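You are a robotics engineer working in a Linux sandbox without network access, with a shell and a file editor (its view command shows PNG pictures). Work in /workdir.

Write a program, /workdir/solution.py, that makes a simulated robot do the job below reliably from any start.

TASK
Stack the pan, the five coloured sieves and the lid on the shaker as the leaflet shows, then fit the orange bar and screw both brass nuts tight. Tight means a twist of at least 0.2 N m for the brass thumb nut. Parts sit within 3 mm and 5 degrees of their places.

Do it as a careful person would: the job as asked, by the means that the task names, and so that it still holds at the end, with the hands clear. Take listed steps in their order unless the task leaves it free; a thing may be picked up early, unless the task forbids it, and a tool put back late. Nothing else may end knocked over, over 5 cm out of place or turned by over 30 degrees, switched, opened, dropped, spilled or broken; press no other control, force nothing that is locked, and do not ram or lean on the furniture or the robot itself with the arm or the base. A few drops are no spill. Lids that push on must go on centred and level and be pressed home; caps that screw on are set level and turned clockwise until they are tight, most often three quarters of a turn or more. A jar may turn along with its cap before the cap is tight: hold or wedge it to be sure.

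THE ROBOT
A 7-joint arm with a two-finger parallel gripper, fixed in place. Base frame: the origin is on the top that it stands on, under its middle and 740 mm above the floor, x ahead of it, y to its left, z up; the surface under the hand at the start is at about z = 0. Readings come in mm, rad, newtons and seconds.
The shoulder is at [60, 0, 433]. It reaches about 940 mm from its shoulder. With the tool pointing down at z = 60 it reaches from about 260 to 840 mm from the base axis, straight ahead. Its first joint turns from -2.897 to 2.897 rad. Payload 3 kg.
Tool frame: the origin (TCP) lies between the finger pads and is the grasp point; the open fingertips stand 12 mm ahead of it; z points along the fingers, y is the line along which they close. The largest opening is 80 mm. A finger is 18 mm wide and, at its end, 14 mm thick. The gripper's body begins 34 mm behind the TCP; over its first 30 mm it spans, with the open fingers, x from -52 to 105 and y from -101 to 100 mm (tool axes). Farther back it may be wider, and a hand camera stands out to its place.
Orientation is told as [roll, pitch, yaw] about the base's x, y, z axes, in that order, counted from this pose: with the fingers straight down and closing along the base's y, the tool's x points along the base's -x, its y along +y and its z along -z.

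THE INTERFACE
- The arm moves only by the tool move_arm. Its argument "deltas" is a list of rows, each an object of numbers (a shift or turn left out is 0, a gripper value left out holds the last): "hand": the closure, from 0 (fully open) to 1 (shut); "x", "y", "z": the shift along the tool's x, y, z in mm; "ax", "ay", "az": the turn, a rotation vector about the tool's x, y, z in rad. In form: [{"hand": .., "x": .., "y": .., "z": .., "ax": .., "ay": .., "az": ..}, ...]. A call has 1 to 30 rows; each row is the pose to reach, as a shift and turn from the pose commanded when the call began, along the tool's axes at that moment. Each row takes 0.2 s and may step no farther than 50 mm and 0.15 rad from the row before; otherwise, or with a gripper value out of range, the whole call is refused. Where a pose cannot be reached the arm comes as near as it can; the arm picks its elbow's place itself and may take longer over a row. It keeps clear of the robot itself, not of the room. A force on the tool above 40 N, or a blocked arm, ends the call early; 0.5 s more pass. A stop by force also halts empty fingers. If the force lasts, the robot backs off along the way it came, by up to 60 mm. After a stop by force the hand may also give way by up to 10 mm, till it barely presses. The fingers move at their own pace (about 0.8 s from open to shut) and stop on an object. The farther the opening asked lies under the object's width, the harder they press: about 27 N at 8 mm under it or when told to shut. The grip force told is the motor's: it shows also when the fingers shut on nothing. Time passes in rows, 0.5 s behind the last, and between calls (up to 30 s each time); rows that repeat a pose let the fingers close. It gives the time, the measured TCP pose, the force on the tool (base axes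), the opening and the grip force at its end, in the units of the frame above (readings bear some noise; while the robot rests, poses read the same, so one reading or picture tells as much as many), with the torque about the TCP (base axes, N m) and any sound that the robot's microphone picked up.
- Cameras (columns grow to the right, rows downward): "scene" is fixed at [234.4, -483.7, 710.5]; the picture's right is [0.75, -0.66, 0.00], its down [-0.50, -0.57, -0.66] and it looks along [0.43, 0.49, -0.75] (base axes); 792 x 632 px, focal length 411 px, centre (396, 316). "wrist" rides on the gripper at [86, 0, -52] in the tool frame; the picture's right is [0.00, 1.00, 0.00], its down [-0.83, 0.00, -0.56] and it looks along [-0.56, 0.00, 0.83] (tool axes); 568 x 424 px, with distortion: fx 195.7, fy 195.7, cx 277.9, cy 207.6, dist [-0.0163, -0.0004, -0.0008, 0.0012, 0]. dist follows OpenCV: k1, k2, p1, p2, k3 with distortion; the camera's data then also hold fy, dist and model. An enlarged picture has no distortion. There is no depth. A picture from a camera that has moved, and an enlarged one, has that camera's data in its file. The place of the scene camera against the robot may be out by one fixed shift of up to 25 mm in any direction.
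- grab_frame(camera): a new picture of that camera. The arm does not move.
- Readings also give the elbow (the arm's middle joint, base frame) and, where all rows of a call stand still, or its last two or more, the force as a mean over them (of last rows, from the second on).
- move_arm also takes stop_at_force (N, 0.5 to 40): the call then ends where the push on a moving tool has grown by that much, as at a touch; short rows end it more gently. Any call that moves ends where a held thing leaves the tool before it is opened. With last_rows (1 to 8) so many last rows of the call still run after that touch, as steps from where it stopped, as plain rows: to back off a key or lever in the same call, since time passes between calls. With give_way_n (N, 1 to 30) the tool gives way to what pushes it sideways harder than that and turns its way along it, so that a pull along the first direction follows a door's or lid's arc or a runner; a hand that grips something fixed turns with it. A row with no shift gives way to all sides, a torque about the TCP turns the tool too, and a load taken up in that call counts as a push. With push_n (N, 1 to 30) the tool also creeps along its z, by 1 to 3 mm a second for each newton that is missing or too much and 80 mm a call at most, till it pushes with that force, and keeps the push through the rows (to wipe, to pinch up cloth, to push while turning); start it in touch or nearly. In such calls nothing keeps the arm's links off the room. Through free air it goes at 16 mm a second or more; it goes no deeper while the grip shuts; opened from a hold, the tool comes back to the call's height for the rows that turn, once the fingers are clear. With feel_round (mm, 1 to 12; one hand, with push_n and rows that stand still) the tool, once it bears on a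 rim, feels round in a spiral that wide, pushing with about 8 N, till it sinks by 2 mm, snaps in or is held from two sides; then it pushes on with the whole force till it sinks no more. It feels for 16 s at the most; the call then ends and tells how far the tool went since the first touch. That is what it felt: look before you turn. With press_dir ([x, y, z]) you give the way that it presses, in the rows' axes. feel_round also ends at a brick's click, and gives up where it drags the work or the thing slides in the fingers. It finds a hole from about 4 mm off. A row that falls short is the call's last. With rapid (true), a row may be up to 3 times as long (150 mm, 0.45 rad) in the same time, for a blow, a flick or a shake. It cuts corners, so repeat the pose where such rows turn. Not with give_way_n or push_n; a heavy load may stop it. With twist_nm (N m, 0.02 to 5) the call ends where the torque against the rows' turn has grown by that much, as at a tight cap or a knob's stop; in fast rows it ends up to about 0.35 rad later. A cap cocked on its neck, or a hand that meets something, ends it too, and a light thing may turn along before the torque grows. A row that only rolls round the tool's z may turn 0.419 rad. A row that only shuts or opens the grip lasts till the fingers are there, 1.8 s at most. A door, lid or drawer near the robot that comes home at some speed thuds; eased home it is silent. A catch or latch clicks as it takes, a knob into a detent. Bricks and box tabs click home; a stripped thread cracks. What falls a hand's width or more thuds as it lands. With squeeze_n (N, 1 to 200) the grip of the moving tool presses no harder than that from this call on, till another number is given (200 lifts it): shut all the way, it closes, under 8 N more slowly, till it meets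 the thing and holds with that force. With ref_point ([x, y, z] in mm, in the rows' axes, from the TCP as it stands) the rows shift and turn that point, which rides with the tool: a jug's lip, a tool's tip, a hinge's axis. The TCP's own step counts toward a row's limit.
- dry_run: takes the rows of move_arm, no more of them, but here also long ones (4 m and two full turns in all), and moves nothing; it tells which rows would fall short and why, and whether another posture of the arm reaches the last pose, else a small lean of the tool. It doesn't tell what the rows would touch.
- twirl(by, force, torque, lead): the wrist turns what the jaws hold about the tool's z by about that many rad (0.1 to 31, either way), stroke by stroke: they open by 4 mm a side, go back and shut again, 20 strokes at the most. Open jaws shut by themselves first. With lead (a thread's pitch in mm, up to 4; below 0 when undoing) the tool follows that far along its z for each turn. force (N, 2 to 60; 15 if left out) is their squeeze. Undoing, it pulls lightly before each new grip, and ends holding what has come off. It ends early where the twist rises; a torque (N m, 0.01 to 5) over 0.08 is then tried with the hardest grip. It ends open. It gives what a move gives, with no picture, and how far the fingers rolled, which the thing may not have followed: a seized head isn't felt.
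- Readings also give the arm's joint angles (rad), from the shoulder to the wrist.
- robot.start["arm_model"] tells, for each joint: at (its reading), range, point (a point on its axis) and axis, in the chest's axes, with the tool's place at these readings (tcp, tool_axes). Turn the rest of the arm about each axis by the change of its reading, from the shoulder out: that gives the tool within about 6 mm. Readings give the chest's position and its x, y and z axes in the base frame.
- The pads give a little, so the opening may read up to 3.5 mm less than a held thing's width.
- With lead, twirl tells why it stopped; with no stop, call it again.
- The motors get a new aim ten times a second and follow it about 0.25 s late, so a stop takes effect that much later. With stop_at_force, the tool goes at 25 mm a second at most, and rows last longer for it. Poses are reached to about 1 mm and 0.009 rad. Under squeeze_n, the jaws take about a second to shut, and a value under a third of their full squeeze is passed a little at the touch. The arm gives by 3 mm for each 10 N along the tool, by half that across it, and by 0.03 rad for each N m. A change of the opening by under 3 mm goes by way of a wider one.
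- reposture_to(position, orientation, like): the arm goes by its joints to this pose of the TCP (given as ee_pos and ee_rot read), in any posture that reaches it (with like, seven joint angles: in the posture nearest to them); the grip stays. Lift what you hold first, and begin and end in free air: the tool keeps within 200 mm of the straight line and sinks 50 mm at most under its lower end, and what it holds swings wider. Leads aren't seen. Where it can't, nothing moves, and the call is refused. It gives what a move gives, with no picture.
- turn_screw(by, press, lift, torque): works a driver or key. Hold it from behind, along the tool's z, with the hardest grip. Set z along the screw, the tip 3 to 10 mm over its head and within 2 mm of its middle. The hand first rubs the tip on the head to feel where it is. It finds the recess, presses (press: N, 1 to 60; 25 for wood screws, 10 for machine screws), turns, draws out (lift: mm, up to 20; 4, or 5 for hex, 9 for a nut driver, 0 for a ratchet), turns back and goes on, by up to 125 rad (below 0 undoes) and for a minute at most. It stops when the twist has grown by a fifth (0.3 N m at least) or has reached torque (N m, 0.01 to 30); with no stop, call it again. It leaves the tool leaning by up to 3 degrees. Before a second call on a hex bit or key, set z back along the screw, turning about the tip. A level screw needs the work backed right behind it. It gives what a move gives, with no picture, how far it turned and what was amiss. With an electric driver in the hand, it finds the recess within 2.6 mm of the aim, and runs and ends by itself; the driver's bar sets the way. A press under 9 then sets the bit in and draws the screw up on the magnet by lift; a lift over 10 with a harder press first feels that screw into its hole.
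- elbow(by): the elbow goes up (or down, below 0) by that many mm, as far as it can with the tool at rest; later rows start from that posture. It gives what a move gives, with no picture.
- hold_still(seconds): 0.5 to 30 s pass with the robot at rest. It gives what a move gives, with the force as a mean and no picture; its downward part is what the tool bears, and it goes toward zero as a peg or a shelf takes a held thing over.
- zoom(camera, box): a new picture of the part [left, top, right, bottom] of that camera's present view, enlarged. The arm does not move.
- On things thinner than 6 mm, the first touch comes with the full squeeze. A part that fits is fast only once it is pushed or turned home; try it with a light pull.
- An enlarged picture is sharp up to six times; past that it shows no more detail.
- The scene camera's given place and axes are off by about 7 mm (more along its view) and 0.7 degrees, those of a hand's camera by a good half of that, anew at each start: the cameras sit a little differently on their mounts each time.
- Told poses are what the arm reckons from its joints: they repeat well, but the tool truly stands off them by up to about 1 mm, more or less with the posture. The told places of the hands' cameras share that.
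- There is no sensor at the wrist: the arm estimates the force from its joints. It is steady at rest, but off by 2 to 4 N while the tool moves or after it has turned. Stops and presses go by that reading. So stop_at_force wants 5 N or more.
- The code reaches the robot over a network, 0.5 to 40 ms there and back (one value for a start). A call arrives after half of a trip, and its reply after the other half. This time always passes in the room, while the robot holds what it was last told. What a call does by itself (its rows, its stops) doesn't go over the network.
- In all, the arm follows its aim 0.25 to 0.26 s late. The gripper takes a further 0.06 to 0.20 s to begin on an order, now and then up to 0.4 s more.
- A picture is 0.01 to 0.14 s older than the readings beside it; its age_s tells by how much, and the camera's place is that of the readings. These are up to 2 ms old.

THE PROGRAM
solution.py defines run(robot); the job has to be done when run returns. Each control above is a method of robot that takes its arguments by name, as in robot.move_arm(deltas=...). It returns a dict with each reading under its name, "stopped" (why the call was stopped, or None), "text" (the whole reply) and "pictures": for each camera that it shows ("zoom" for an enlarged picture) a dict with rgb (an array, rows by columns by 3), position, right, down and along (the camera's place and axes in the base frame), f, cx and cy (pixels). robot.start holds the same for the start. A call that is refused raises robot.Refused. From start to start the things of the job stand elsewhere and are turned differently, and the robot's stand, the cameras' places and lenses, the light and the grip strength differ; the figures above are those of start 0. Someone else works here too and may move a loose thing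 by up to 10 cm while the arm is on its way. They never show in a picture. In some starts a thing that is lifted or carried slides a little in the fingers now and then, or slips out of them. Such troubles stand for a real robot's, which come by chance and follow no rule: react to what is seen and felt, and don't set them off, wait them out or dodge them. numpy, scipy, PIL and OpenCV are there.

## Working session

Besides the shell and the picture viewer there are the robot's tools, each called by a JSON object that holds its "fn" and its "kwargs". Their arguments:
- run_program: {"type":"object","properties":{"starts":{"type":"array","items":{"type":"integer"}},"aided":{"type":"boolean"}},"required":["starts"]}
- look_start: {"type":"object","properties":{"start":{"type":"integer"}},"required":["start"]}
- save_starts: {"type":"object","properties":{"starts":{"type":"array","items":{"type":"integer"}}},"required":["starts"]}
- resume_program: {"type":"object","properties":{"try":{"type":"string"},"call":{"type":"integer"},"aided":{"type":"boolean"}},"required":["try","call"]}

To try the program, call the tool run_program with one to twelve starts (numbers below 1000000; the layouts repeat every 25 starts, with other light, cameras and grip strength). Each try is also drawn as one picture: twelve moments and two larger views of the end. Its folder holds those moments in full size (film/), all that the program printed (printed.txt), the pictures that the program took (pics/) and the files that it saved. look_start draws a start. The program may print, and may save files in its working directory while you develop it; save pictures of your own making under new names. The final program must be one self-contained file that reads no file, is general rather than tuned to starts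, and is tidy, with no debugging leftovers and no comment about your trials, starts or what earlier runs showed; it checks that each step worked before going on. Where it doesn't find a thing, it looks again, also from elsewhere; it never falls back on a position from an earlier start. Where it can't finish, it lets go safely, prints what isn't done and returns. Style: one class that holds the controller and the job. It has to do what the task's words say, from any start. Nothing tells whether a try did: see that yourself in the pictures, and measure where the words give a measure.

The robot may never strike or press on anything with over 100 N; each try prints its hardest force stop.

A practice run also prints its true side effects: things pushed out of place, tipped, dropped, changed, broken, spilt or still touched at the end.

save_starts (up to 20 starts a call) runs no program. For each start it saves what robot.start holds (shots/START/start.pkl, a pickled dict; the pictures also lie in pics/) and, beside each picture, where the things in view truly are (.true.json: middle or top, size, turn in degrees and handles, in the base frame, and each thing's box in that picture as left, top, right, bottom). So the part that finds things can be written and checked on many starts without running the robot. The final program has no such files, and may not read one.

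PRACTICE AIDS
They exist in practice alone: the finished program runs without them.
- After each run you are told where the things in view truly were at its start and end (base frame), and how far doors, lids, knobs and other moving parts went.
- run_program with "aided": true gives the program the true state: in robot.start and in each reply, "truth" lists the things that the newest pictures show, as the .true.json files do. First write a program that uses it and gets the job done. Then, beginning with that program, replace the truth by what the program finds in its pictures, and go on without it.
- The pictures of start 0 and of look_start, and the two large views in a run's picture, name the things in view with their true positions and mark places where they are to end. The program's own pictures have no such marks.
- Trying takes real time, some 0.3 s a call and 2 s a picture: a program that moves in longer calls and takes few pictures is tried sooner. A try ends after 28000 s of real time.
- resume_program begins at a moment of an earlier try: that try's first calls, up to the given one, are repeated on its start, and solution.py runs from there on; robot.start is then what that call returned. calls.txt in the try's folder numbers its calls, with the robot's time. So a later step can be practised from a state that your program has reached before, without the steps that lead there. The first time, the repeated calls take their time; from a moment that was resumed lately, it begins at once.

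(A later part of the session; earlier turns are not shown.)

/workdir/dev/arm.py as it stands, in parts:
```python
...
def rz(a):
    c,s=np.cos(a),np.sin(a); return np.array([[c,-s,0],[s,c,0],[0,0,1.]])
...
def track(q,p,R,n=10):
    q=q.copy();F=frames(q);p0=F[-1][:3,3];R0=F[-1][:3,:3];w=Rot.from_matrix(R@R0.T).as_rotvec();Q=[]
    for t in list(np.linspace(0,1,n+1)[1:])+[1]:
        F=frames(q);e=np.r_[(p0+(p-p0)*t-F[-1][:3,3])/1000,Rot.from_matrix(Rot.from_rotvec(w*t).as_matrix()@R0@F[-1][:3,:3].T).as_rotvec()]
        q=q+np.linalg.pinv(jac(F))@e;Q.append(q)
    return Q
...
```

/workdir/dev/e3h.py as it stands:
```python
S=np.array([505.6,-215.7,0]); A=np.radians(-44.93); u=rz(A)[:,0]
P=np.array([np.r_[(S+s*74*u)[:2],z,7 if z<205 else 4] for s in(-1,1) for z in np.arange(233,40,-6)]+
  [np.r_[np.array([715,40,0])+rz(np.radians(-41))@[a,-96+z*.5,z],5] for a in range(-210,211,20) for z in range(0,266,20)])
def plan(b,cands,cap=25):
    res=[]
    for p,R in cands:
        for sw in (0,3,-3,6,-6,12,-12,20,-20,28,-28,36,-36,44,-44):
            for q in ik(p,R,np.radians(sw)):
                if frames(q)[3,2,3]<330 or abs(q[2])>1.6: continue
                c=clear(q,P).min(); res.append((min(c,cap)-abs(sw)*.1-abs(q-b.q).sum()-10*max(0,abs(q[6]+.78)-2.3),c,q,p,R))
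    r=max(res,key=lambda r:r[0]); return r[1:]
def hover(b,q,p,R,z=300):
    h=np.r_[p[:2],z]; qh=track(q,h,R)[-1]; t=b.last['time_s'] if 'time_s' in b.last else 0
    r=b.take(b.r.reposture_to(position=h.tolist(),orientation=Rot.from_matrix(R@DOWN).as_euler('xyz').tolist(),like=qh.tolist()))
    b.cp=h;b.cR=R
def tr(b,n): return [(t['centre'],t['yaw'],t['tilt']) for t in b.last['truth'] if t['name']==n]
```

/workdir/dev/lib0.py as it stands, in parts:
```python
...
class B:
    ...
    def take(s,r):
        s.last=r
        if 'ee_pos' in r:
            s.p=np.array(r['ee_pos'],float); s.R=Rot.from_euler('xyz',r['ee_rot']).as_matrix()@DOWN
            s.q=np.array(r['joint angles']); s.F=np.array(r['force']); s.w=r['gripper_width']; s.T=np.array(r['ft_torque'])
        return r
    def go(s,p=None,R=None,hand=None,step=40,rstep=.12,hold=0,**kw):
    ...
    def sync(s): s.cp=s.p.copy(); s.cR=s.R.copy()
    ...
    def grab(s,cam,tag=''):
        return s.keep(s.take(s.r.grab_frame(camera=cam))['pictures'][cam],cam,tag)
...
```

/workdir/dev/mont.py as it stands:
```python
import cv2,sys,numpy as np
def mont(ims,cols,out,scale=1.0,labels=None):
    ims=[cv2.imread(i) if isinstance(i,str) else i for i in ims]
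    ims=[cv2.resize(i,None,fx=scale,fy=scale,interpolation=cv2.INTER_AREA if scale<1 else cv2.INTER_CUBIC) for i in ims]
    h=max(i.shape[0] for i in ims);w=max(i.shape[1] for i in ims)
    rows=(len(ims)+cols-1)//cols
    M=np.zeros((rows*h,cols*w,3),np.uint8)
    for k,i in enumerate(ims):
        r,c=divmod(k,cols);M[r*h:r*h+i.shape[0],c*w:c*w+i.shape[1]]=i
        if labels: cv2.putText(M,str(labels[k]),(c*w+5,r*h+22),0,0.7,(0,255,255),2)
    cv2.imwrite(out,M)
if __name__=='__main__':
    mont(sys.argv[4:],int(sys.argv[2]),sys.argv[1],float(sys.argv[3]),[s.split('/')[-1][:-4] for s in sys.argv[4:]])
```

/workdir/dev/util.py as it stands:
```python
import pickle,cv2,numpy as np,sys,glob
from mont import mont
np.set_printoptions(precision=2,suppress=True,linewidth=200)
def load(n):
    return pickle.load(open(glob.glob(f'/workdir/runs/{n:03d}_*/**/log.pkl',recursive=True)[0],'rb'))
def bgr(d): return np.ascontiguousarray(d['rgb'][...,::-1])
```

View /workdir/dev/a.png

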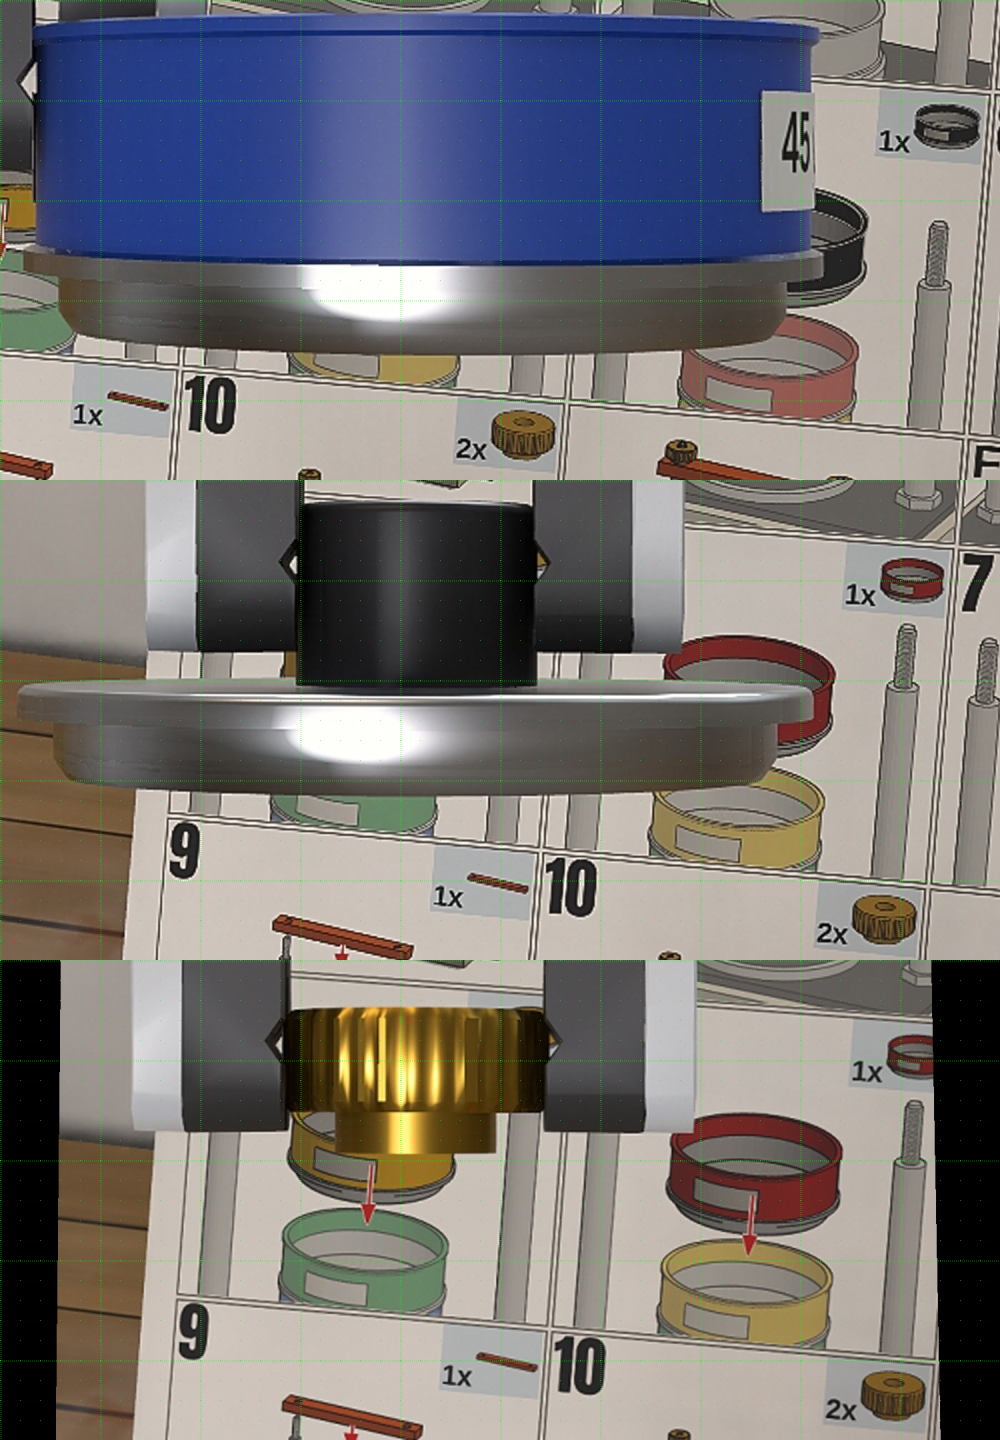

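```bash
cd /workdir; cat > dev/e6.py <<'E'
def ex(r): return [l for l in r['text'].split('\n') if not l.startswith(('ee_','force','ft_','gripper','joint','elbow','chest','mean f'))]
def run(robot):
    b=B(robot); n='brass thumb nut'
    def turn(a,dz=0,**k): return b.go(b.cp-[0,0,dz],b.cR@rz(a),rstep=.14,**k)
    b.go(b.cp-[0,0,17],step=2,hold=2)
    for i in range(4):
        b.go(b.cp-[0,0,1],step=1.5,hold=2); print(b.p[2],b.F[2],tr(b,n)[1])
    b.go(b.cp+[0,0,1.5])
    for by in (15,15):
        r=b.take(robot.twirl(by=by,force=15,torque=.35,lead=1.25)); print(b.p,b.q[6],tr(b,n)[1])
    b.sync()
    for k in range(3):
        b.go(hand=.5)
        while b.q[6]>-2: turn(-1)
        b.go(hand=1.,squeeze_n=200); o=[b.last['finger_force'],b.T[2]]
        for i in range(12):
            turn(.25,.05,hold=2); o.append(f"{b.T[2]:.2f}/{tr(b,n)[1][1]:.0f}")
        print(*o,tr(b,n)[1],ex(b.last))
    b.go(hand=.5); print(b.T,tr(b,n)[1])
E
cat dev/lib0.py dev/arm.py dev/e3h.py dev/e6.py > solution.py
```

```text
(no output)
```

{"fn": "resume_program", "kwargs": {"try": "009_start175", "call": 140, "aided": true}}

```text
start 175: the program ran to its end; ended at 408 s after 60 calls; force stops 0; side effects: none; picture: runs/011_start175/film.png
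truly, at the start (base frame, mm): sieve pan middle [783.0, -360.0, 15.0], turned -37.0 degrees; blue sieve middle [342.0, -127.0, 15.0], turned -66.0 degrees; green sieve middle [471.0, -380.0, 15.0], turned 76.0 degrees; yellow sieve middle [466.0, -35.0, 15.0], turned -47.0 degrees; red sieve middle [368.0, -300.0, 15.0], turned -70.0 degrees; black sieve middle [359.0, 67.0, 15.0], turned -6.0 degrees; sieve lid middle [684.0, -278.0, 14.0], turned -150.0 degrees; clamp bar middle [587.0, -116.0, 6.0], turned -73.0 degrees; brass thumb nut middle [592.0, -399.0, 7.0], turned -113.0 degrees; brass thumb nut middle [630.0, -445.0, 7.0], turned -101.0 degrees
truly, at the end (base frame, mm): sieve pan middle [720.0, -380.0, 15.0], turned -41.0 degrees; blue sieve middle [506.0, -215.0, 51.0], turned -63.0 degrees; green sieve middle [506.0, -215.0, 75.0], turned 90.0 degrees; yellow sieve middle [506.0, -215.0, 99.0], turned -53.0 degrees; red sieve middle [506.0, -215.0, 123.0], turned -56.0 degrees; black sieve middle [359.0, 67.0, 15.0], turned -6.0 degrees; sieve lid middle [506.0, -215.0, 146.0], turned -165.0 degrees; clamp bar middle [505.0, -216.0, 214.0], turned -45.0 degrees; brass thumb nut middle [592.0, -399.0, 7.0], turned -113.0 degrees; brass thumb nut middle [453.0, -163.0, 227.0], turned -147.0 degrees; sieve leaflet middle [715.0, 40.0, 133.0], turned -41.0 degrees
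244.4 1.1 ([453.0, -163.0, 237.0], -126.0, 0)
242.5 -1.6 ([453.0, -163.0, 234.0], -124.0, 0)
242.5 1.5 ([453.0, -163.0, 234.0], -124.0, 0)
242.5 4.1 ([453.0, -163.0, 234.0], -124.0, 0)
[ 453.2 -163.1  238.5] 0.73 ([453.0, -163.0, 232.0], 99.0, 0)
[ 453.5 -162.8  234.7] 0.028 ([453.0, -163.0, 229.0], -40.0, 0)
28.6 -0.45 -0.61/-54 -0.34/-69 -0.44/-83 -0.43/-97 -0.51/-112 -0.28/-126 -0.30/-141 -0.26/-155 -0.20/-169 -0.21/176 0.02/161 -0.25/147 ([453.0, -163.0, 228.0], 147.0, 0) ['time_s: 354.9', 'finger_force: 28.8']
29.0 -0.56 -0.68/132 -0.41/118 -0.42/104 -0.44/90 -0.48/75 -0.42/61 -0.27/47 -0.41/32 -0.09/18 -0.08/3 -0.24/-11 0.01/-25 ([453.0, -163.0, 227.0], -25.0, 0) ['time_s: 380.1', 'finger_force: 29.0']
29.2 -0.76 -0.44/-39 -0.57/-53 -0.38/-67 -0.40/-82 -0.49/-96 -0.45/-110 -0.44/-124 -0.29/-134 0.00/-144 -0.01/-147 -0.01/-147 0.09/-147 ([453.0, -163.0, 227.0], -147.0, 0) ['time_s: 407.6', 'finger_force: 29.0']
[-0.35  0.03 -0.08] ([453.0, -163.0, 227.0], -147.0, 0)
```

```bash
cd /workdir; cat > dev/e7.py <<'E'
def run(robot):
    b=B(robot); print(b.p,b.q)
    print(track(b.q,b.p-[0,0,240],b.R)[-1])
    print(robot.dry_run(deltas=[{'z':240}])['text'])
    r=b.go(b.cp-[0,0,240]); print(r['text'])
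E
cat dev/lib0.py dev/arm.py dev/e3h.py dev/e7.py > solution.py
```

```text
(no output)
```

{"fn": "resume_program", "kwargs": {"try": "009_start175", "call": 84, "aided": true}}

```text
start 175: the program ran to its end; ended at 136 s after 2 calls; force stops 1, the hardest at 40 N; side effects: sv red is still touched; picture: runs/012_start175/film.png
truly, at the start (base frame, mm): sieve pan middle [783.0, -360.0, 15.0], turned -37.0 degrees; blue sieve middle [342.0, -127.0, 15.0], turned -66.0 degrees; green sieve middle [471.0, -380.0, 15.0], turned 76.0 degrees; yellow sieve middle [466.0, -35.0, 15.0], turned -47.0 degrees; red sieve middle [368.0, -300.0, 15.0], turned -70.0 degrees; black sieve middle [359.0, 67.0, 15.0], turned -6.0 degrees; sieve lid middle [684.0, -278.0, 14.0], turned -150.0 degrees; clamp bar middle [587.0, -116.0, 6.0], turned -73.0 degrees; brass thumb nut middle [592.0, -399.0, 7.0], turned -113.0 degrees; brass thumb nut middle [630.0, -445.0, 7.0], turned -101.0 degrees
truly, at the end (base frame, mm): sieve pan middle [720.0, -380.0, 15.0], turned -41.0 degrees; blue sieve middle [506.0, -215.0, 52.0], turned -63.0 degrees; green sieve middle [506.0, -215.0, 76.0], turned 90.0 degrees; yellow sieve middle [506.0, -215.0, 100.0], turned -53.0 degrees; red sieve middle [506.0, -215.0, 124.0], turned -55.0 degrees; black sieve middle [359.0, 67.0, 15.0], turned -6.0 degrees; sieve lid middle [684.0, -278.0, 14.0], turned -150.0 degrees; clamp bar middle [587.0, -116.0, 6.0], turned -73.0 degrees; brass thumb nut middle [592.0, -399.0, 7.0], turned -113.0 degrees; brass thumb nut middle [630.0, -445.0, 7.0], turned -101.0 degrees; sieve leaflet middle [715.0, 40.0, 133.0], turned -41.0 degrees; bearing bar middle [772.0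, -468.0, 15.0], turned -45.0 degrees; bearing bar middle [806.0, -502.0, 15.0], turned -45.0 degrees
[ 479.4 -241.7  299.8] [-1.32  0.02  0.8   2.43 -0.02  0.7  -2.86]
[-0.94  0.7   0.29  2.28 -0.8   0.26 -2.29]
every row is in reach
STOP stopped in row 6: the force on the tool passed its limit at 40 N (the readings are from after the stop); the commanded pose is now the measured one
time_s: 135.7
ee_pos: [480.5, -243.0, 150.0]
ee_rot: [0.0, 0.002, 2.358]
force: [-3.2, 1.5, 2.9]
ft_torque: [-0.06, -0.41, -0.47]
gripper_width: 0.0
finger_force: 0.0
joint angles: [-1.1, 0.456, 0.494, 2.396, -0.578, 0.394, -2.468]
elbow: [186.9, -164.1, 684.9]
joints allow a turn about the tool's z of: [5.76, -1.571]
chest position: [-0.0, -0.1, 432.8]
chest axes: [[1.0, 0.0, 0.0001], [0.0, 1.0, 0.0], [-0.0001, 0.0, 1.0]]
stops so far: 1, the hardest at 40 N
stopped in row 6: the force on the tool passed its limit at 40 N (the readings are from after the stop); the commanded pose is now the measured one
```

{"fn": "resume_program", "kwargs": {"try": "009_start175", "call": 79}}

```text
start 175: the program ran to its end; ended at 126 s after 2 calls; force stops 0; side effects: none; picture: runs/013_start175/film.png
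truly, at the start (base frame, mm): sieve pan middle [783.0, -360.0, 15.0], turned -37.0 degrees; blue sieve middle [342.0, -127.0, 15.0], turned -66.0 degrees; green sieve middle [471.0, -380.0, 15.0], turned 76.0 degrees; yellow sieve middle [466.0, -35.0, 15.0], turned -47.0 degrees; red sieve middle [368.0, -300.0, 15.0], turned -70.0 degrees; black sieve middle [359.0, 67.0, 15.0], turned -6.0 degrees; sieve lid middle [684.0, -278.0, 14.0], turned -150.0 degrees; clamp bar middle [587.0, -116.0, 6.0], turned -73.0 degrees; brass thumb nut middle [592.0, -399.0, 7.0], turned -113.0 degrees; brass thumb nut middle [630.0, -445.0, 7.0], turned -101.0 degrees
truly, at the end (base frame, mm): sieve pan middle [720.0, -380.0, 15.0], turned -41.0 degrees; blue sieve middle [506.0, -215.0, 51.0], turned -63.0 degrees; green sieve middle [506.0, -215.0, 75.0], turned 90.0 degrees; yellow sieve middle [506.0, -215.0, 99.0], turned -53.0 degrees; red sieve middle [505.0, -215.0, 123.0], turned -56.0 degrees; black sieve middle [359.0, 67.0, 15.0], turned -6.0 degrees; sieve lid middle [684.0, -278.0, 14.0], turned -150.0 degrees; clamp bar middle [587.0, -116.0, 6.0], turned -73.0 degrees; brass thumb nut middle [592.0, -399.0, 7.0], turned -113.0 degrees; brass thumb nut middle [630.0, -445.0, 7.0], turned -101.0 degrees; yellow t-shirt middle [277.0, 234.0, 35.0], its own corners (two of the hem, then the upper outer ends) [[337.0, 288.0, 2.0], [296.0, 221.0, 1.0], [195.0, 292.0, 1.0], [371.0, 225.0, 3.0]], the middle of its top edge [174.0, 206.0, 2.0], 17% lying open; sieve leaflet middle [715.0, 40.0, 133.0], turned -41.0 degrees
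[352.2  30.5 299.9] [ 0.13 -0.6  -0.03  3.02 -0.03  0.72 -2.84]
[ 0.14  0.56 -0.04  2.88 -0.05 -0.29 -2.81]
would fall short: row 1 (row 1: joint 3, 7 at its end (1 is at the shoulder); short by 74.0 mm and 0.017 rad; another posture of the arm reaches the last pose)
time_s: 126.3
ee_pos: [352.7, 31.2, 135.5]
ee_rot: [0.002, -0.004, 2.967]
force: [-3.8, 2.0, -1.5]
ft_torque: [-0.2, -0.53, -0.5]
gripper_width: 36.0
finger_force: 0.0
joint angles: [-2.466, -0.223, 2.855, 2.897, 1.089, 0.072, -3.66]
elbow: [189.9, 73.9, 723.9]
out of reach, approached as far as the arm can: row 5 (row 5: joint 3, 7 at its end (1 is at the shoulder); short by 36.0 mm and 0.0 rad)
joints allow a turn about the tool's z of: [5.934, 0.0]
chest position: [-0.0, -0.1, 432.8]
chest axes: [[1.0, 0.0, 0.0], [0.0, 1.0, 0.0], [0.0, 0.0, 1.0]]
```

```bash
cd /workdir; tail -1 runs/011*/calls.txt; cat > dev/e6.py <<'E'
def run(robot):
    b=B(robot); n='brass thumb nut'; b.grab('wrist'); b.cp=np.array([453.2,-163.3,235.]); 
    def turn(a,dz=0,rstep=.14,**k): return b.go(b.cp-[0,0,dz],b.cR@rz(a),rstep=rstep,**k)
    turn(-1.5); R0=b.cR; p0=b.cp
    for grip in (0,1):
      for tw in (.15,.25,.35,.45,.6,.8):
        o=[]
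        for k in range(3):
          b.go(hand=.5); b.go(p0,R0@rz(-.3-.5*k)); turn(.3)
          b.go(hand=1. if grip else .5); q=b.q[6]; T=b.T[2]
          r=b.r.move_arm(deltas=[{'az':.04*i} for i in range(1,16)],twist_nm=tw); b.take(r); b.sync()
          o.append((int(bool(r['stopped'])),round(float(b.q[6]-q),2),round(float(b.T[2]-T),2),tr(b,n)[-1][1]))
        print(grip,tw,*o)
    print([l for l in r['text'].split('\n')][-2:])
E
cat dev/lib0.py dev/arm.py dev/e3h.py dev/e6.py > solution.py
```

```text
200 408.5 s move_arm
```

{"fn": "resume_program", "kwargs": {"try": "011_start175", "call": 200, "aided": true}}

```text
start 175: the program ran to its end; ended at 706 s after 182 calls; force stops 0; side effects: sv nut1 is still touched; picture: runs/014_start175/film.png
truly, at the start (base frame, mm): sieve pan middle [783.0, -360.0, 15.0], turned -37.0 degrees; blue sieve middle [342.0, -127.0, 15.0], turned -66.0 degrees; green sieve middle [471.0, -380.0, 15.0], turned 76.0 degrees; yellow sieve middle [466.0, -35.0, 15.0], turned -47.0 degrees; red sieve middle [368.0, -300.0, 15.0], turned -70.0 degrees; black sieve middle [359.0, 67.0, 15.0], turned -6.0 degrees; sieve lid middle [684.0, -278.0, 14.0], turned -150.0 degrees; clamp bar middle [587.0, -116.0, 6.0], turned -73.0 degrees; brass thumb nut middle [592.0, -399.0, 7.0], turned -113.0 degrees; brass thumb nut middle [630.0, -445.0, 7.0], turned -101.0 degrees
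truly, at the end (base frame, mm): sieve pan middle [720.0, -380.0, 15.0], turned -41.0 degrees; blue sieve middle [506.0, -215.0, 51.0], turned -63.0 degrees; green sieve middle [506.0, -215.0, 75.0], turned 90.0 degrees; yellow sieve middle [506.0, -215.0, 99.0], turned -53.0 degrees; red sieve middle [506.0, -215.0, 123.0], turned -56.0 degrees; black sieve middle [359.0, 67.0, 15.0], turned -6.0 degrees; sieve lid middle [506.0, -215.0, 146.0], turned -165.0 degrees; clamp bar middle [505.0, -216.0, 214.0], turned -45.0 degrees; brass thumb nut middle [592.0, -399.0, 7.0], turned -113.0 degrees; brass thumb nut middle [453.0, -163.0, 227.0], turned -152.0 degrees; sieve leaflet middle [715.0, 40.0, 133.0], turned -41.0 degrees
0 0.15 (1, 0.03, 0.86, -147.0) (1, 0.52, -0.12, -147.0) (1, 0.12, 0.39, -147.0)
0 0.25 (0, 0.6, -0.46, -147.0) (0, 0.61, -0.15, -147.0) (0, 0.6, 0.24, -147.0)
0 0.35 (0, 0.6, 0.03, -147.0) (0, 0.59, 0.42, -147.0) (0, 0.59, 0.21, -147.0)
0 0.45 (0, 0.59, 0.16, -147.0) (0, 0.6, -0.21, -147.0) (0, 0.6, 0.51, -147.0)
0 0.6 (0, 0.61, -0.67, -147.0) (0, 0.6, 0.27, -147.0) (0, 0.6, 0.06, -147.0)
0 0.8 (0, 0.61, -0.08, -147.0) (0, 0.6, 0.55, -147.0) (0, 0.6, -0.05, -147.0)
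1 0.15 (1, 0.03, -0.35, -147.0) (1, 0.08, -0.31, -147.0) (1, 0.22, -0.36, -147.0)
1 0.25 (1, 0.27, 0.0, -147.0) (1, 0.25, 0.05, -147.0) (1, 0.2, -0.16, -147.0)
1 0.35 (1, 0.07, -0.03, -147.0) (1, 0.2, -0.02, -147.0) (1, 0.25, -0.01, -147.0)
1 0.45 (1, 0.21, -0.03, -147.0) (1, 0.09, 0.11, -147.0) (1, 0.2, 0.0, -147.0)
1 0.6 (1, 0.37, -0.04, -148.0) (0, 0.6, 0.04, -149.0) (0, 0.6, 0.22, -150.0)
1 0.8 (0, 0.57, 0.24, -151.0) (0, 0.59, 0.18, -151.0) (0, 0.59, 0.19, -152.0)
['chest position: [-0.0, -0.1, 432.8]', 'chest axes: [[1.0, 0.0, 0.0], [0.0, 1.0, 0.0], [0.0, 0.0, 1.0]]']
```

```bash
cd /workdir/dev; cat > s0_head.py <<'E'
"""Builds the sieve stack on the shaker and clamps it with the bar and the two nuts.

Lengths are in mm and angles in rad. A pose is a 4 x 4 matrix in the base frame. A part's own
frame has its origin in the middle of its foot, with z pointing up through it.
"""
import heapq
import itertools
from types import SimpleNamespace

import cv2
import numpy as np
from scipy.optimize import least_squares
from scipy.spatial.transform import Rotation

# ------------------------------------------------------------------------------------- the kit

STACK = ("pan", "blue", "green", "yellow", "red", "black", "lid")  # as on the leaflet, bottom up
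SEAT_Z = 36.0        # top of the shaker's mat
NEST_PITCH = 24.0    # height that each nested sieve adds
ROD_X = 74.0         # each rod's distance from the shaker's middle
BAR_Z = 208.0        # the rods' shoulders
NUT_Z = 220.0        # top of the fitted bar
STUD_TOP = 237.0
THREAD_PITCH = 1.25

# tubes: (x, inner radius, outer radius, bottom, top); boxes: (half x, half y, bottom, top).
# The edges that show well are circles (x, radius, z), frames (half x, half y, z) and the flanks
# of posts (x, radius, bottom, top).
SHAPES = {
    "sieve": dict(tubes=[(0, 0, 34, 0, 6), (0, 0, 39, 6, 8), (0, 36, 38, 8, 30)],
                  circles=[(0, 38.6, 30), (0, 35.8, 30), (0, 39, 6), (0, 38, 8), (0, 34, 0)],
                  radius=39, height=30),
    "lid": dict(tubes=[(0, 0, 34, 0, 6), (0, 0, 38.6, 6, 9), (0, 0, 11.7, 9, 27)],
                circles=[(0, 38.6, 9), (0, 39, 6), (0, 11.7, 27), (0, 12, 9), (0, 34, 0)],
                radius=39, height=27),
    "nut": dict(tubes=[(0, 4.15, 8, 0, 4), (0, 4.15, 12.5, 4, 14)],
                circles=[(0, 4.15, 14), (0, 12.5, 14), (0, 13, 4), (0, 8, 0), (0, 4.15, 0)],
                radius=13.5, height=14),
    "bar": dict(boxes=[(90, 12, 0, 12)], frames=[(90, 12, 0), (90, 12, 12)],
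                circles=[(x, 4.65, z) for x in (-ROD_X, ROD_X) for z in (0, 12)],
                radius=91, height=12),
    "shaker": dict(boxes=[(87, 45, 0, SEAT_Z)], frames=[(87, 45, SEAT_Z)],
                   tubes=[(0, 36, 41, SEAT_Z, 42)],
                   circles=[(0, 41, 42), (0, 36, 42)],
                   posts=[(x, r, low, top) for x in (-ROD_X, ROD_X)
                          for r, low, top in ((7, 120, 200), (3.9, 220, 234))],
                   radius=105, height=42),
}

# ------------------------------------------------------------------------------------ geometry


def shift(x=0.0, y=0.0, z=0.0):
    pose = np.eye(4)
    pose[:3, 3] = x, y, z
    return pose


def turn(x=0.0, y=0.0, z=0.0):
    """The pose that turns by this rotation vector."""
    pose = np.eye(4)
    pose[:3, :3] = cv2.Rodrigues(np.array([x, y, z], float))[0]
    return pose


FINGERS_DOWN = turn(y=np.pi)
inverse = np.linalg.inv


def apply(pose, points):
    return np.asarray(points) @ pose[:3, :3].T + pose[:3, 3]


def unit(vectors):
    return vectors / (np.linalg.norm(vectors, axis=-1, keepdims=True) + 1e-12)


def nudged(pose, step):
    """The pose after a shift and a turn (six numbers) along its own axes."""
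    return pose @ shift(*step[:3]) @ turn(*step[3:])


def step_between(start, end):
    """The six numbers that nudge one pose into the other."""
    change = inverse(start) @ end
    return np.r_[change[:3, 3], Rotation.from_matrix(change[:3, :3]).as_rotvec()]


def distance(pose, other):
    return np.linalg.norm(pose[:3, 3] - other[:3, 3])


def tilt_of(pose):
    return np.arccos(np.clip(pose[2, 2], -1, 1))


def yaw_of(pose):
    return np.arctan2(pose[1, 0] - pose[0, 1], pose[0, 0] + pose[1, 1])


def levelled(pose, z):
    """The pose set upright at this height."""
    return shift(pose[0, 3], pose[1, 3], z) @ turn(z=yaw_of(pose))


def ring(radius, z, count, x=0.0):
    angles = np.arange(count) * 2 * np.pi / count
    return np.c_[x + radius * np.cos(angles), radius * np.sin(angles), np.full(count, z)]


def lattice(*axes):
    """Every combination of the values given for each axis, as rows."""
    return np.stack(np.meshgrid(*axes, indexing="ij"), -1).reshape(-1, len(axes)).astype(float)


def span(half, step):
    """Values from -half to half, zero among them, at most step apart."""
    return np.linspace(-half, half, 2 * int(np.ceil(half / step)) + 1)


E
cat > s1_vision.py <<'E'
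# ------------------------------------------------------------------------------------ pictures


def make_view(picture):
    """A picture with its camera and its colour gradients."""
    rgb = picture["rgb"].astype(np.float32)
    smooth = cv2.GaussianBlur(rgb, (0, 0), 1.1)
    slopes = [cv2.Sobel(smooth, -1, *order, scale=1 / 8) for order in ((1, 0), (0, 1))]
    axes = np.array([picture["right"], picture["down"], picture["along"]], float)
    return SimpleNamespace(
        rgb=rgb, slopes=slopes, eye=np.array(picture["position"], float),
        axes=Rotation.from_matrix(axes).as_matrix(), f=picture["f"], dist=picture.get("dist"),
        centre=np.array([picture["cx"], picture["cy"]]) - 0.5, hand=None,
        grain=max(0.25, np.percentile(np.sqrt((slopes[0] ** 2 + slopes[1] ** 2).sum(-1)), 35)))


def project(view, points):
    """Pixel places of points; those behind the camera land far outside the picture."""
    local = (points - view.eye) @ view.axes.T
    ahead = local[..., 2] > 0.3 * np.linalg.norm(local, axis=-1)
    x, y = (np.where(ahead, local[..., i] / np.maximum(local[..., 2], 1e-6), 3.0) for i in (0, 1))
    if view.dist is not None:
        k1, k2, p1, p2, k3 = view.dist
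        r = x * x + y * y
        gain = 1 + r * (k1 + r * (k2 + r * k3))
        x, y = (x * gain + 2 * p1 * x * y + p2 * (r + 2 * x * x),
                y * gain + 2 * p2 * x * y + p1 * (r + 2 * y * y))
    return np.stack([x, y], -1) * view.f + view.centre


def pixels_per_mm(view, points):
    return view.f / np.maximum((points - view.eye) @ view.axes[2], 1.0)


def read(image, pixels, outside=0.0):
    """The image's values at a 2-D array of pixel places."""
    return cv2.remap(image, pixels.astype(np.float32), None, cv2.INTER_LINEAR,
                     borderValue=(outside,) * 4)


def in_sight(view, points):
    """Which points lie within the picture and not behind the gripper."""
    pixels = project(view, points)
    seen = ((pixels > 2) & (pixels < np.array(view.rgb.shape[1::-1]) - 3)).all(-1)
    if view.hand is not None:
        to_tool, blocks = view.hand
        eye = apply(to_tool, view.eye)
        rays = apply(to_tool, points) - eye + 1e-9
        for low, high in blocks:
            a, b = (low - eye) / rays, (high - eye) / rays
            enter, leave = np.minimum(a, b).max(-1), np.maximum(a, b).min(-1)
            seen &= (enter > leave) | (enter > 1) | (leave < 0)
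    return seen


def unhidden(shape, pose, view, points):
    """Which points, given in a shape's frame, show in the view."""
    rays = unit(apply(inverse(pose), view.eye) - points)
    x, y, z = (points[:, None] + rays[:, None] * np.arange(0.7, 90, 1.3)[:, None]).T
    inside = np.zeros(x.shape, bool)
    for middle, inner, outer, bottom, top in shape.get("tubes", ()):
        radius = np.hypot(x - middle, y)
        inside |= (radius >= inner) & (radius < outer) & (z > bottom) & (z < top)
    for half_x, half_y, bottom, top in shape.get("boxes", ()):
        inside |= (abs(x) < half_x) & (abs(y) < half_y) & (z > bottom) & (z < top)
    return ~inside.any(0) & in_sight(view, apply(pose, points))


def outline(shape, pose, view):
    """A shape's visible edge points (in its frame) and the edges' normals in the picture."""
    edges = []
    for x, radius, z in shape["circles"]:
        count = int(30 + 1.3 * radius)
        edges.append((ring(radius, z, count, x), np.cross([0, 0, 1], ring(1, 0, count))))
    for half_x, half_y, z in shape.get("frames", ()):
        edges.append((lattice(span(half_x - 3, 6), [-half_y, half_y], z), [1, 0, 0]))
        edges.append((lattice([-half_x, half_x], span(half_y - 3, 4), z), [0, 1, 0]))
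    eye = apply(inverse(pose), view.eye)
    for x, radius, bottom, top in shape.get("posts", ()):
        graze = np.arccos(min(1, radius / np.hypot(eye[0] - x, eye[1])))
        for angle in np.arctan2(eye[1], eye[0] - x) + np.array([-graze, graze]):
            edges.append((lattice(x + radius * np.cos(angle), radius * np.sin(angle),
                                  np.linspace(bottom, top, 10)), [0, 0, 1]))
    points = np.concatenate([p for p, _ in edges])
    tangents = np.concatenate([np.broadcast_to(t, p.shape) for p, t in edges])
    seen = unhidden(shape, pose, view, points)
    points, tangents = points[seen], tangents[seen]
    along = unit(project(view, apply(pose, points + 0.1 * tangents))
                 - project(view, apply(pose, points)))
    return points, along[:, ::-1] * [1, -1]


def edge_field(slopes, grain, blur):
    """Each pixel's edge direction as a double-angle vector, nearly one long on a clear edge."""
    gx, gy = slopes
    field = np.dstack([(gx * gx - gy * gy).sum(-1), 2 * (gx * gy).sum(-1)])
    field = cv2.GaussianBlur(field, (0, 0), blur)
    power = np.linalg.norm(field, axis=-1)
    around = cv2.GaussianBlur(power, (0, 0), 2 + 2 * blur)
    return field / (0.7 * power + 0.5 * around + float(2.5 * grain) ** 2)[..., None]


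def best_match(shape, view, pose, steps, coarseness=1.0):
    """The pose nudged by whichever of the steps lays the outline best on the picture's edges."""
    points, normals = outline(shape, pose, view)
    if len(points) < 20:
        return pose
    blur = max(0.5, 0.5 * coarseness * pixels_per_mm(view, pose[:3, 3]))
    field = edge_field(view.slopes, view.grain, blur)
    wanted = np.c_[normals[:, 0] ** 2 - normals[:, 1] ** 2, 2 * normals[:, 0] * normals[:, 1]]
    scores = []
    for batch in np.array_split(steps, len(steps) // 2000 + 1):
        turns = Rotation.from_rotvec(batch[:, 3:]).as_matrix()
        moved = points @ turns.transpose(0, 2, 1) + batch[:, None, :3]
        scores.append((read(field, project(view, apply(pose, moved))) * wanted).sum((1, 2)))
    return nudged(pose, steps[np.concatenate(scores).argmax()])


def edge_marks(shape, pose, view, reach):
    """The picture's edges that lie within reach (mm) of the outline's points."""
    points, normals = outline(shape, pose, view)
    if not len(points):
        return None
    world = apply(pose, points)
    pixels, scale = project(view, world), pixels_per_mm(view, world)
    taps = np.linspace(-1, 1, 31)
    offsets = np.maximum(reach * scale, 2.0)[:, None] * taps
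    gx, gy = (read(s, pixels[:, None] + offsets[..., None] * normals[:, None])
              for s in view.slopes)
    nx, ny = normals.T[..., None, None]
    across = np.linalg.norm(gx * nx + gy * ny, axis=-1)
    along = np.linalg.norm(gx * ny - gy * nx, axis=-1)
    peak = (across > 2.5 * view.grain) & (across > 2 * along)
    peak[:, 1:-1] &= (across[:, 1:-1] >= across[:, :-2]) & (across[:, 1:-1] > across[:, 2:])
    peak[:, [0, -1]] = False
    best = (peak * np.sqrt(across) * np.exp(-1.5 * taps ** 2)).argmax(1)
    found = peak.any(1)
    pixels += offsets[np.arange(len(points)), best, None] * normals
    return SimpleNamespace(view=view, points=points[found], normals=normals[found],
                           pixels=pixels[found], sought=len(points),
                           noise=np.hypot(0.6, 0.12 * scale[found]))


def misfit(marks, pose):
    """How far each edge mark lies off the outline, in units of its noise."""
    offsets = project(marks.view, apply(pose, marks.points)) - marks.pixels
    return (offsets * marks.normals).sum(1) / marks.noise


def tempered(errors):
    """Errors rescaled so that least squares all but ignores the large ones."""
    return np.sign(errors) * np.sqrt(np.log1p(errors ** 2))


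def fit_pose(shape, views, pose, freedom, expected=None, reaches=(1.8, 1.2, 0.8)):
    """Refines a pose on the views' edges; also tells the share of its outline that was met.

    freedom: how far each of the pose's six numbers may be off the expected pose.
    """
    expected = pose if expected is None else expected
    step = step_between(expected, pose)
    for reach in reaches:
        marks = [m for m in (edge_marks(shape, pose, view, reach) for view in views) if m]
        if sum(len(m.points) for m in marks) < 20:
            return pose, 0.0

        def errors(trial, marks=marks):
            moved = nudged(expected, trial)
            return np.concatenate([tempered(misfit(m, moved)) for m in marks]
                                  + [3 * trial / freedom])

        step = least_squares(errors, step, x_scale=[1, 1, 1, 0.02, 0.02, 0.02], max_nfev=12).x
        pose = nudged(expected, step)
    met = sum((abs(misfit(m, pose)) < 2).sum() for m in marks)
    return pose, met / max(60, sum(m.sought for m in marks))


def flatten(view, plane, half_x, half_y, step):
    """The picture laid out on a plane: the grid's points, their colours and which are seen."""
    x, y = np.meshgrid(span(half_x, step), span(half_y, step))
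    points = apply(plane, np.dstack([x, y, 0 * x]))
    return points, read(view.rgb, project(view, points)), in_sight(view, points)


def peaks(score, spacing, count, least):
    """Rows and columns of the highest local maxima."""
    tops = (score >= cv2.dilate(score, np.ones((spacing, spacing)))) & (score > least)
    return sorted(zip(*np.nonzero(tops)), key=lambda place: -score[place])[:count]


def zone_mean(image, zone):
    return cv2.filter2D(image, -1, (zone / zone.sum()).astype(np.float32))


def shaker_guesses(view, around, half, step):
    """Poses where the picture shows a bright ring on a dark mat within a bright border."""
    points, rgb, seen = flatten(view, shift(*around[:2], SEAT_Z + 3), half, half, step)
    light = np.log(rgb.mean(-1) + 20)
    x, y = np.meshgrid(*[np.arange(-(110 // step), 110 // step + 1) * step] * 2)
    radius = np.hypot(x, y)
    inner = zone_mean(light, radius < 32)
    hoop = zone_mean(light, abs(radius - 38.5) < 3) - inner
    yaws = np.arange(18) * np.pi / 18
    scores = []
    for yaw in yaws:
        a, b = x * np.cos(yaw) + y * np.sin(yaw), y * np.cos(yaw) - x * np.sin(yaw)
        beyond = np.maximum(abs(a) - 87, abs(b) - 45)
        mat = (beyond < -3) & (radius > 45)
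        dark = np.max([inner, zone_mean(light, mat & (a > 0)), zone_mean(light, mat & (a < 0))], 0)
        border = np.minimum(*(zone_mean(light, (abs(beyond - 4) < 4) & (side * b > 0))
                              for side in (-1, 1)))
        scores.append(border - dark)
    score = np.sqrt(np.max(scores, 0).clip(0) * hoop.clip(0))
    score *= zone_mean(seen.astype(np.float32), radius < 60) > 0.9
    return [shift(*points[i, j, :2]) @ turn(z=yaws[np.argmax([s[i, j] for s in scores])])
            for i, j in peaks(score, 25, 4, 0.08)]


def slides(half, step, half_yaw=0.0, yaw_step=1.0, half_z=0.0):
    """Steps that move a pose about on its own plane, and off it."""
    return lattice(span(half, step), span(half, step), span(half_z, 15), 0, 0,
                   span(half_yaw, yaw_step))


E
cat s0_head.py s1_vision.py > sv.py; cat > t4.py <<'E'
from sv import *
from util import *
import time,json
out={}
for i in range(40):
    st=pickle.load(open(f'../shots/{i}/start.pkl','rb')); s=[]
    for cam in('scene','wrist'):
        v=make_view(st['pictures'][cam]); t=time.time(); g=shaker_guesses(v,np.zeros(3),900,3); r=[]
        for T in g:
            T=best_match(SHAPES['shaker'],v,T,slides(6,2,.1,.025),2)
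            T,q=fit_pose(SHAPES['shaker'],[v],T,np.array([30,30,25,.02,.02,.2])); r.append((round(q,2),T))
        s.append(' '.join(f"({T[0,3]:.0f},{T[1,3]:.0f},{np.degrees(yaw_of(T)):.0f}|{q})" for q,T in r[:2]))
        if cam=='scene' and r: out[i]=r[0][1]
    print(i,' W '.join(s))
pickle.dump(out,open('shk.pkl','wb'))
ims=[]
for i in (0,1,2,5,9,10):
    st=pickle.load(open(f'../shots/{i}/start.pkl','rb')); _,o,_=flatten(make_view(st['pictures']['scene']),shift(0,0,100),250,250,1); o=o[...,::-1].astype(np.uint8).copy(); o[::50,::2]=(0,255,0);o[::2,::50]=(0,255,0); ims.append(o[::-1])
mont(ims,6,'a.png',.6)
E
python3 t4.py
```

```text
0 (503,-224,136|0.84) (524,872,56|0.06) W (504,-219,134|0.76) (763,210,136|0.17)
1 (311,-774,6|0.41) (448,200,-1|0.73) W (466,208,0|0.73) (384,902,6|0.15)
2 (133,-125,67|0.21) (-228,153,-6|0.16) W (467,-181,134|0.87) (763,346,124|0.27)
3 (787,54,136|0.32) (863,-6,124|0.22) W (474,-183,137|0.81) (833,129,53|0.31)
4 (461,-164,136|0.88) (730,-39,131|0.29) W (468,-183,134|0.77) (894,477,6|0.2)
5 (360,-659,6|0.35) (-112,-285,57|0.18) W (464,203,-0|0.66) (744,84,164|0.18)
6 (153,-452,90|0.87) (-894,-368,94|0.38) W (556,-280,89|0.13) (589,-734,124|0.18)
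7 (477,-171,137|0.76) (178,175,20|0.2) W (471,-171,136|0.69) (906,-182,-6|0.16)
8 (456,-183,134|0.71) (-661,80,164|0.15) W (466,-181,134|0.76) (187,189,16|0.2)
9 (478,-170,134|0.71) (731,-83,127|0.24) W (468,-180,134|0.8) (900,309,96|0.17)
10 (488,-188,136|0.83) (776,-70,136|0.18) W (465,-180,134|0.78) (906,-574,94|0.17)
11 (521,-214,134|0.63) (814,-173,134|0.21) W (511,-214,134|0.64) (894,42,-1|0.07)
12 (174,462,44|0.84) (222,731,144|0.22) W (906,-324,6|0.15) (190,472,81|0.5)
13 (436,-25,53|0.43) (208,175,7|0.28) W (504,-216,134|0.77) (906,-300,84|0.13)
14 (92,-471,90|0.83) (18,-76,-6|0.19) W (106,-457,89|0.78) (368,-525,84|0.31)
15 (763,-547,113|0.17) (456,-654,84|0.11) W (459,203,0|0.88) (478,718,89|0.35)
16 (591,456,26|0.21) (452,-197,134|0.75) W (478,-178,136|0.79) (737,-73,124|0.28)
17 (498,-204,136|0.78) (188,162,6|0.17) W (506,-197,134|0.73) (894,-109,-3|0.17)
18 (-10,-76,0|0.2) (448,216,176|0.75) W (460,211,0|0.86) (867,-402,154|0.2)
19 (505,-199,134|0.75) (207,171,1|0.16) W (501,-204,134|0.77) (906,-558,-6|0.18)
20 (513,-228,136|0.83) (694,-71,129|0.36) W (501,-222,136|0.69) (894,-371,3|0.22)
21 (-553,-614,160|0.34) (-620,-620,36|0.18) W (434,-148,134|0.78) (672,-0,136|0.26)
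22 (457,-185,134|0.69) (774,-106,134|0.34) W (470,-178,134|0.8) (906,-573,96|0.19)
23 (171,468,44|0.73) (-529,874,46|0.2) W (175,467,46|0.83) (712,-210,56|0.41)
24 (-544,-721,166|0.39) (537,-244,136|0.72) W (501,-216,134|0.75) (783,214,59|0.32)
25 (495,-216,136|0.76) (-894,358,-6|0.33) W (492,-222,137|0.62) (214,121,6|0.15)
26 (265,-808,26|0.39) (444,-792,86|0.15) W (456,203,0|0.92) (579,469,6|0.21)
27 (825,26,146|0.24) (466,-182,136|0.87) W (467,-188,136|0.77) (808,185,14|0.2)
28 (729,805,134|0.16) (811,721,136|0.16) W (471,-177,134|0.69) (894,-606,87|0.08)
29 (-489,-687,163|0.35) (477,-193,136|0.82) W (467,-184,136|0.82) (767,-424,43|0.21)
30 (449,209,176|0.83) (596,469,6|0.27) W (451,209,-1|0.89) (371,756,4|0.19)
31 (-850,667,136|0.22) (140,-471,90|0.82) W (154,-467,90|0.86) (74,-83,11|0.08)
32 (106,-82,86|0.08) (458,-178,136|0.81) W (467,-178,134|0.76) (894,-96,6|0.13)
33 (447,-174,134|0.78) (735,-110,134|0.39) W (466,-184,136|0.67) (794,152,57|0.26)
34 (557,434,14|0.19) (456,-174,136|0.87) W (479,-181,134|0.77) (876,27,6|0.19)
35 (483,-207,134|0.68) (740,208,107|0.12) W (462,-180,134|0.73) (886,118,39|0.16)
36 (493,-208,134|0.76) (198,159,4|0.3) W (507,-210,136|0.78) (894,-57,-1|0.2)
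37 (171,456,46|0.68) (676,-123,167|0.17) W (171,474,44|0.89) (859,-116,146|0.17)
38 (524,-190,134|0.66) (225,180,-3|0.2) W (503,-220,136|0.76) (204,156,-6|0.15)
39 (112,-457,89|0.85) (-584,-200,99|0.13) W (105,-459,90|0.77) (256,40,34|0.15)
```

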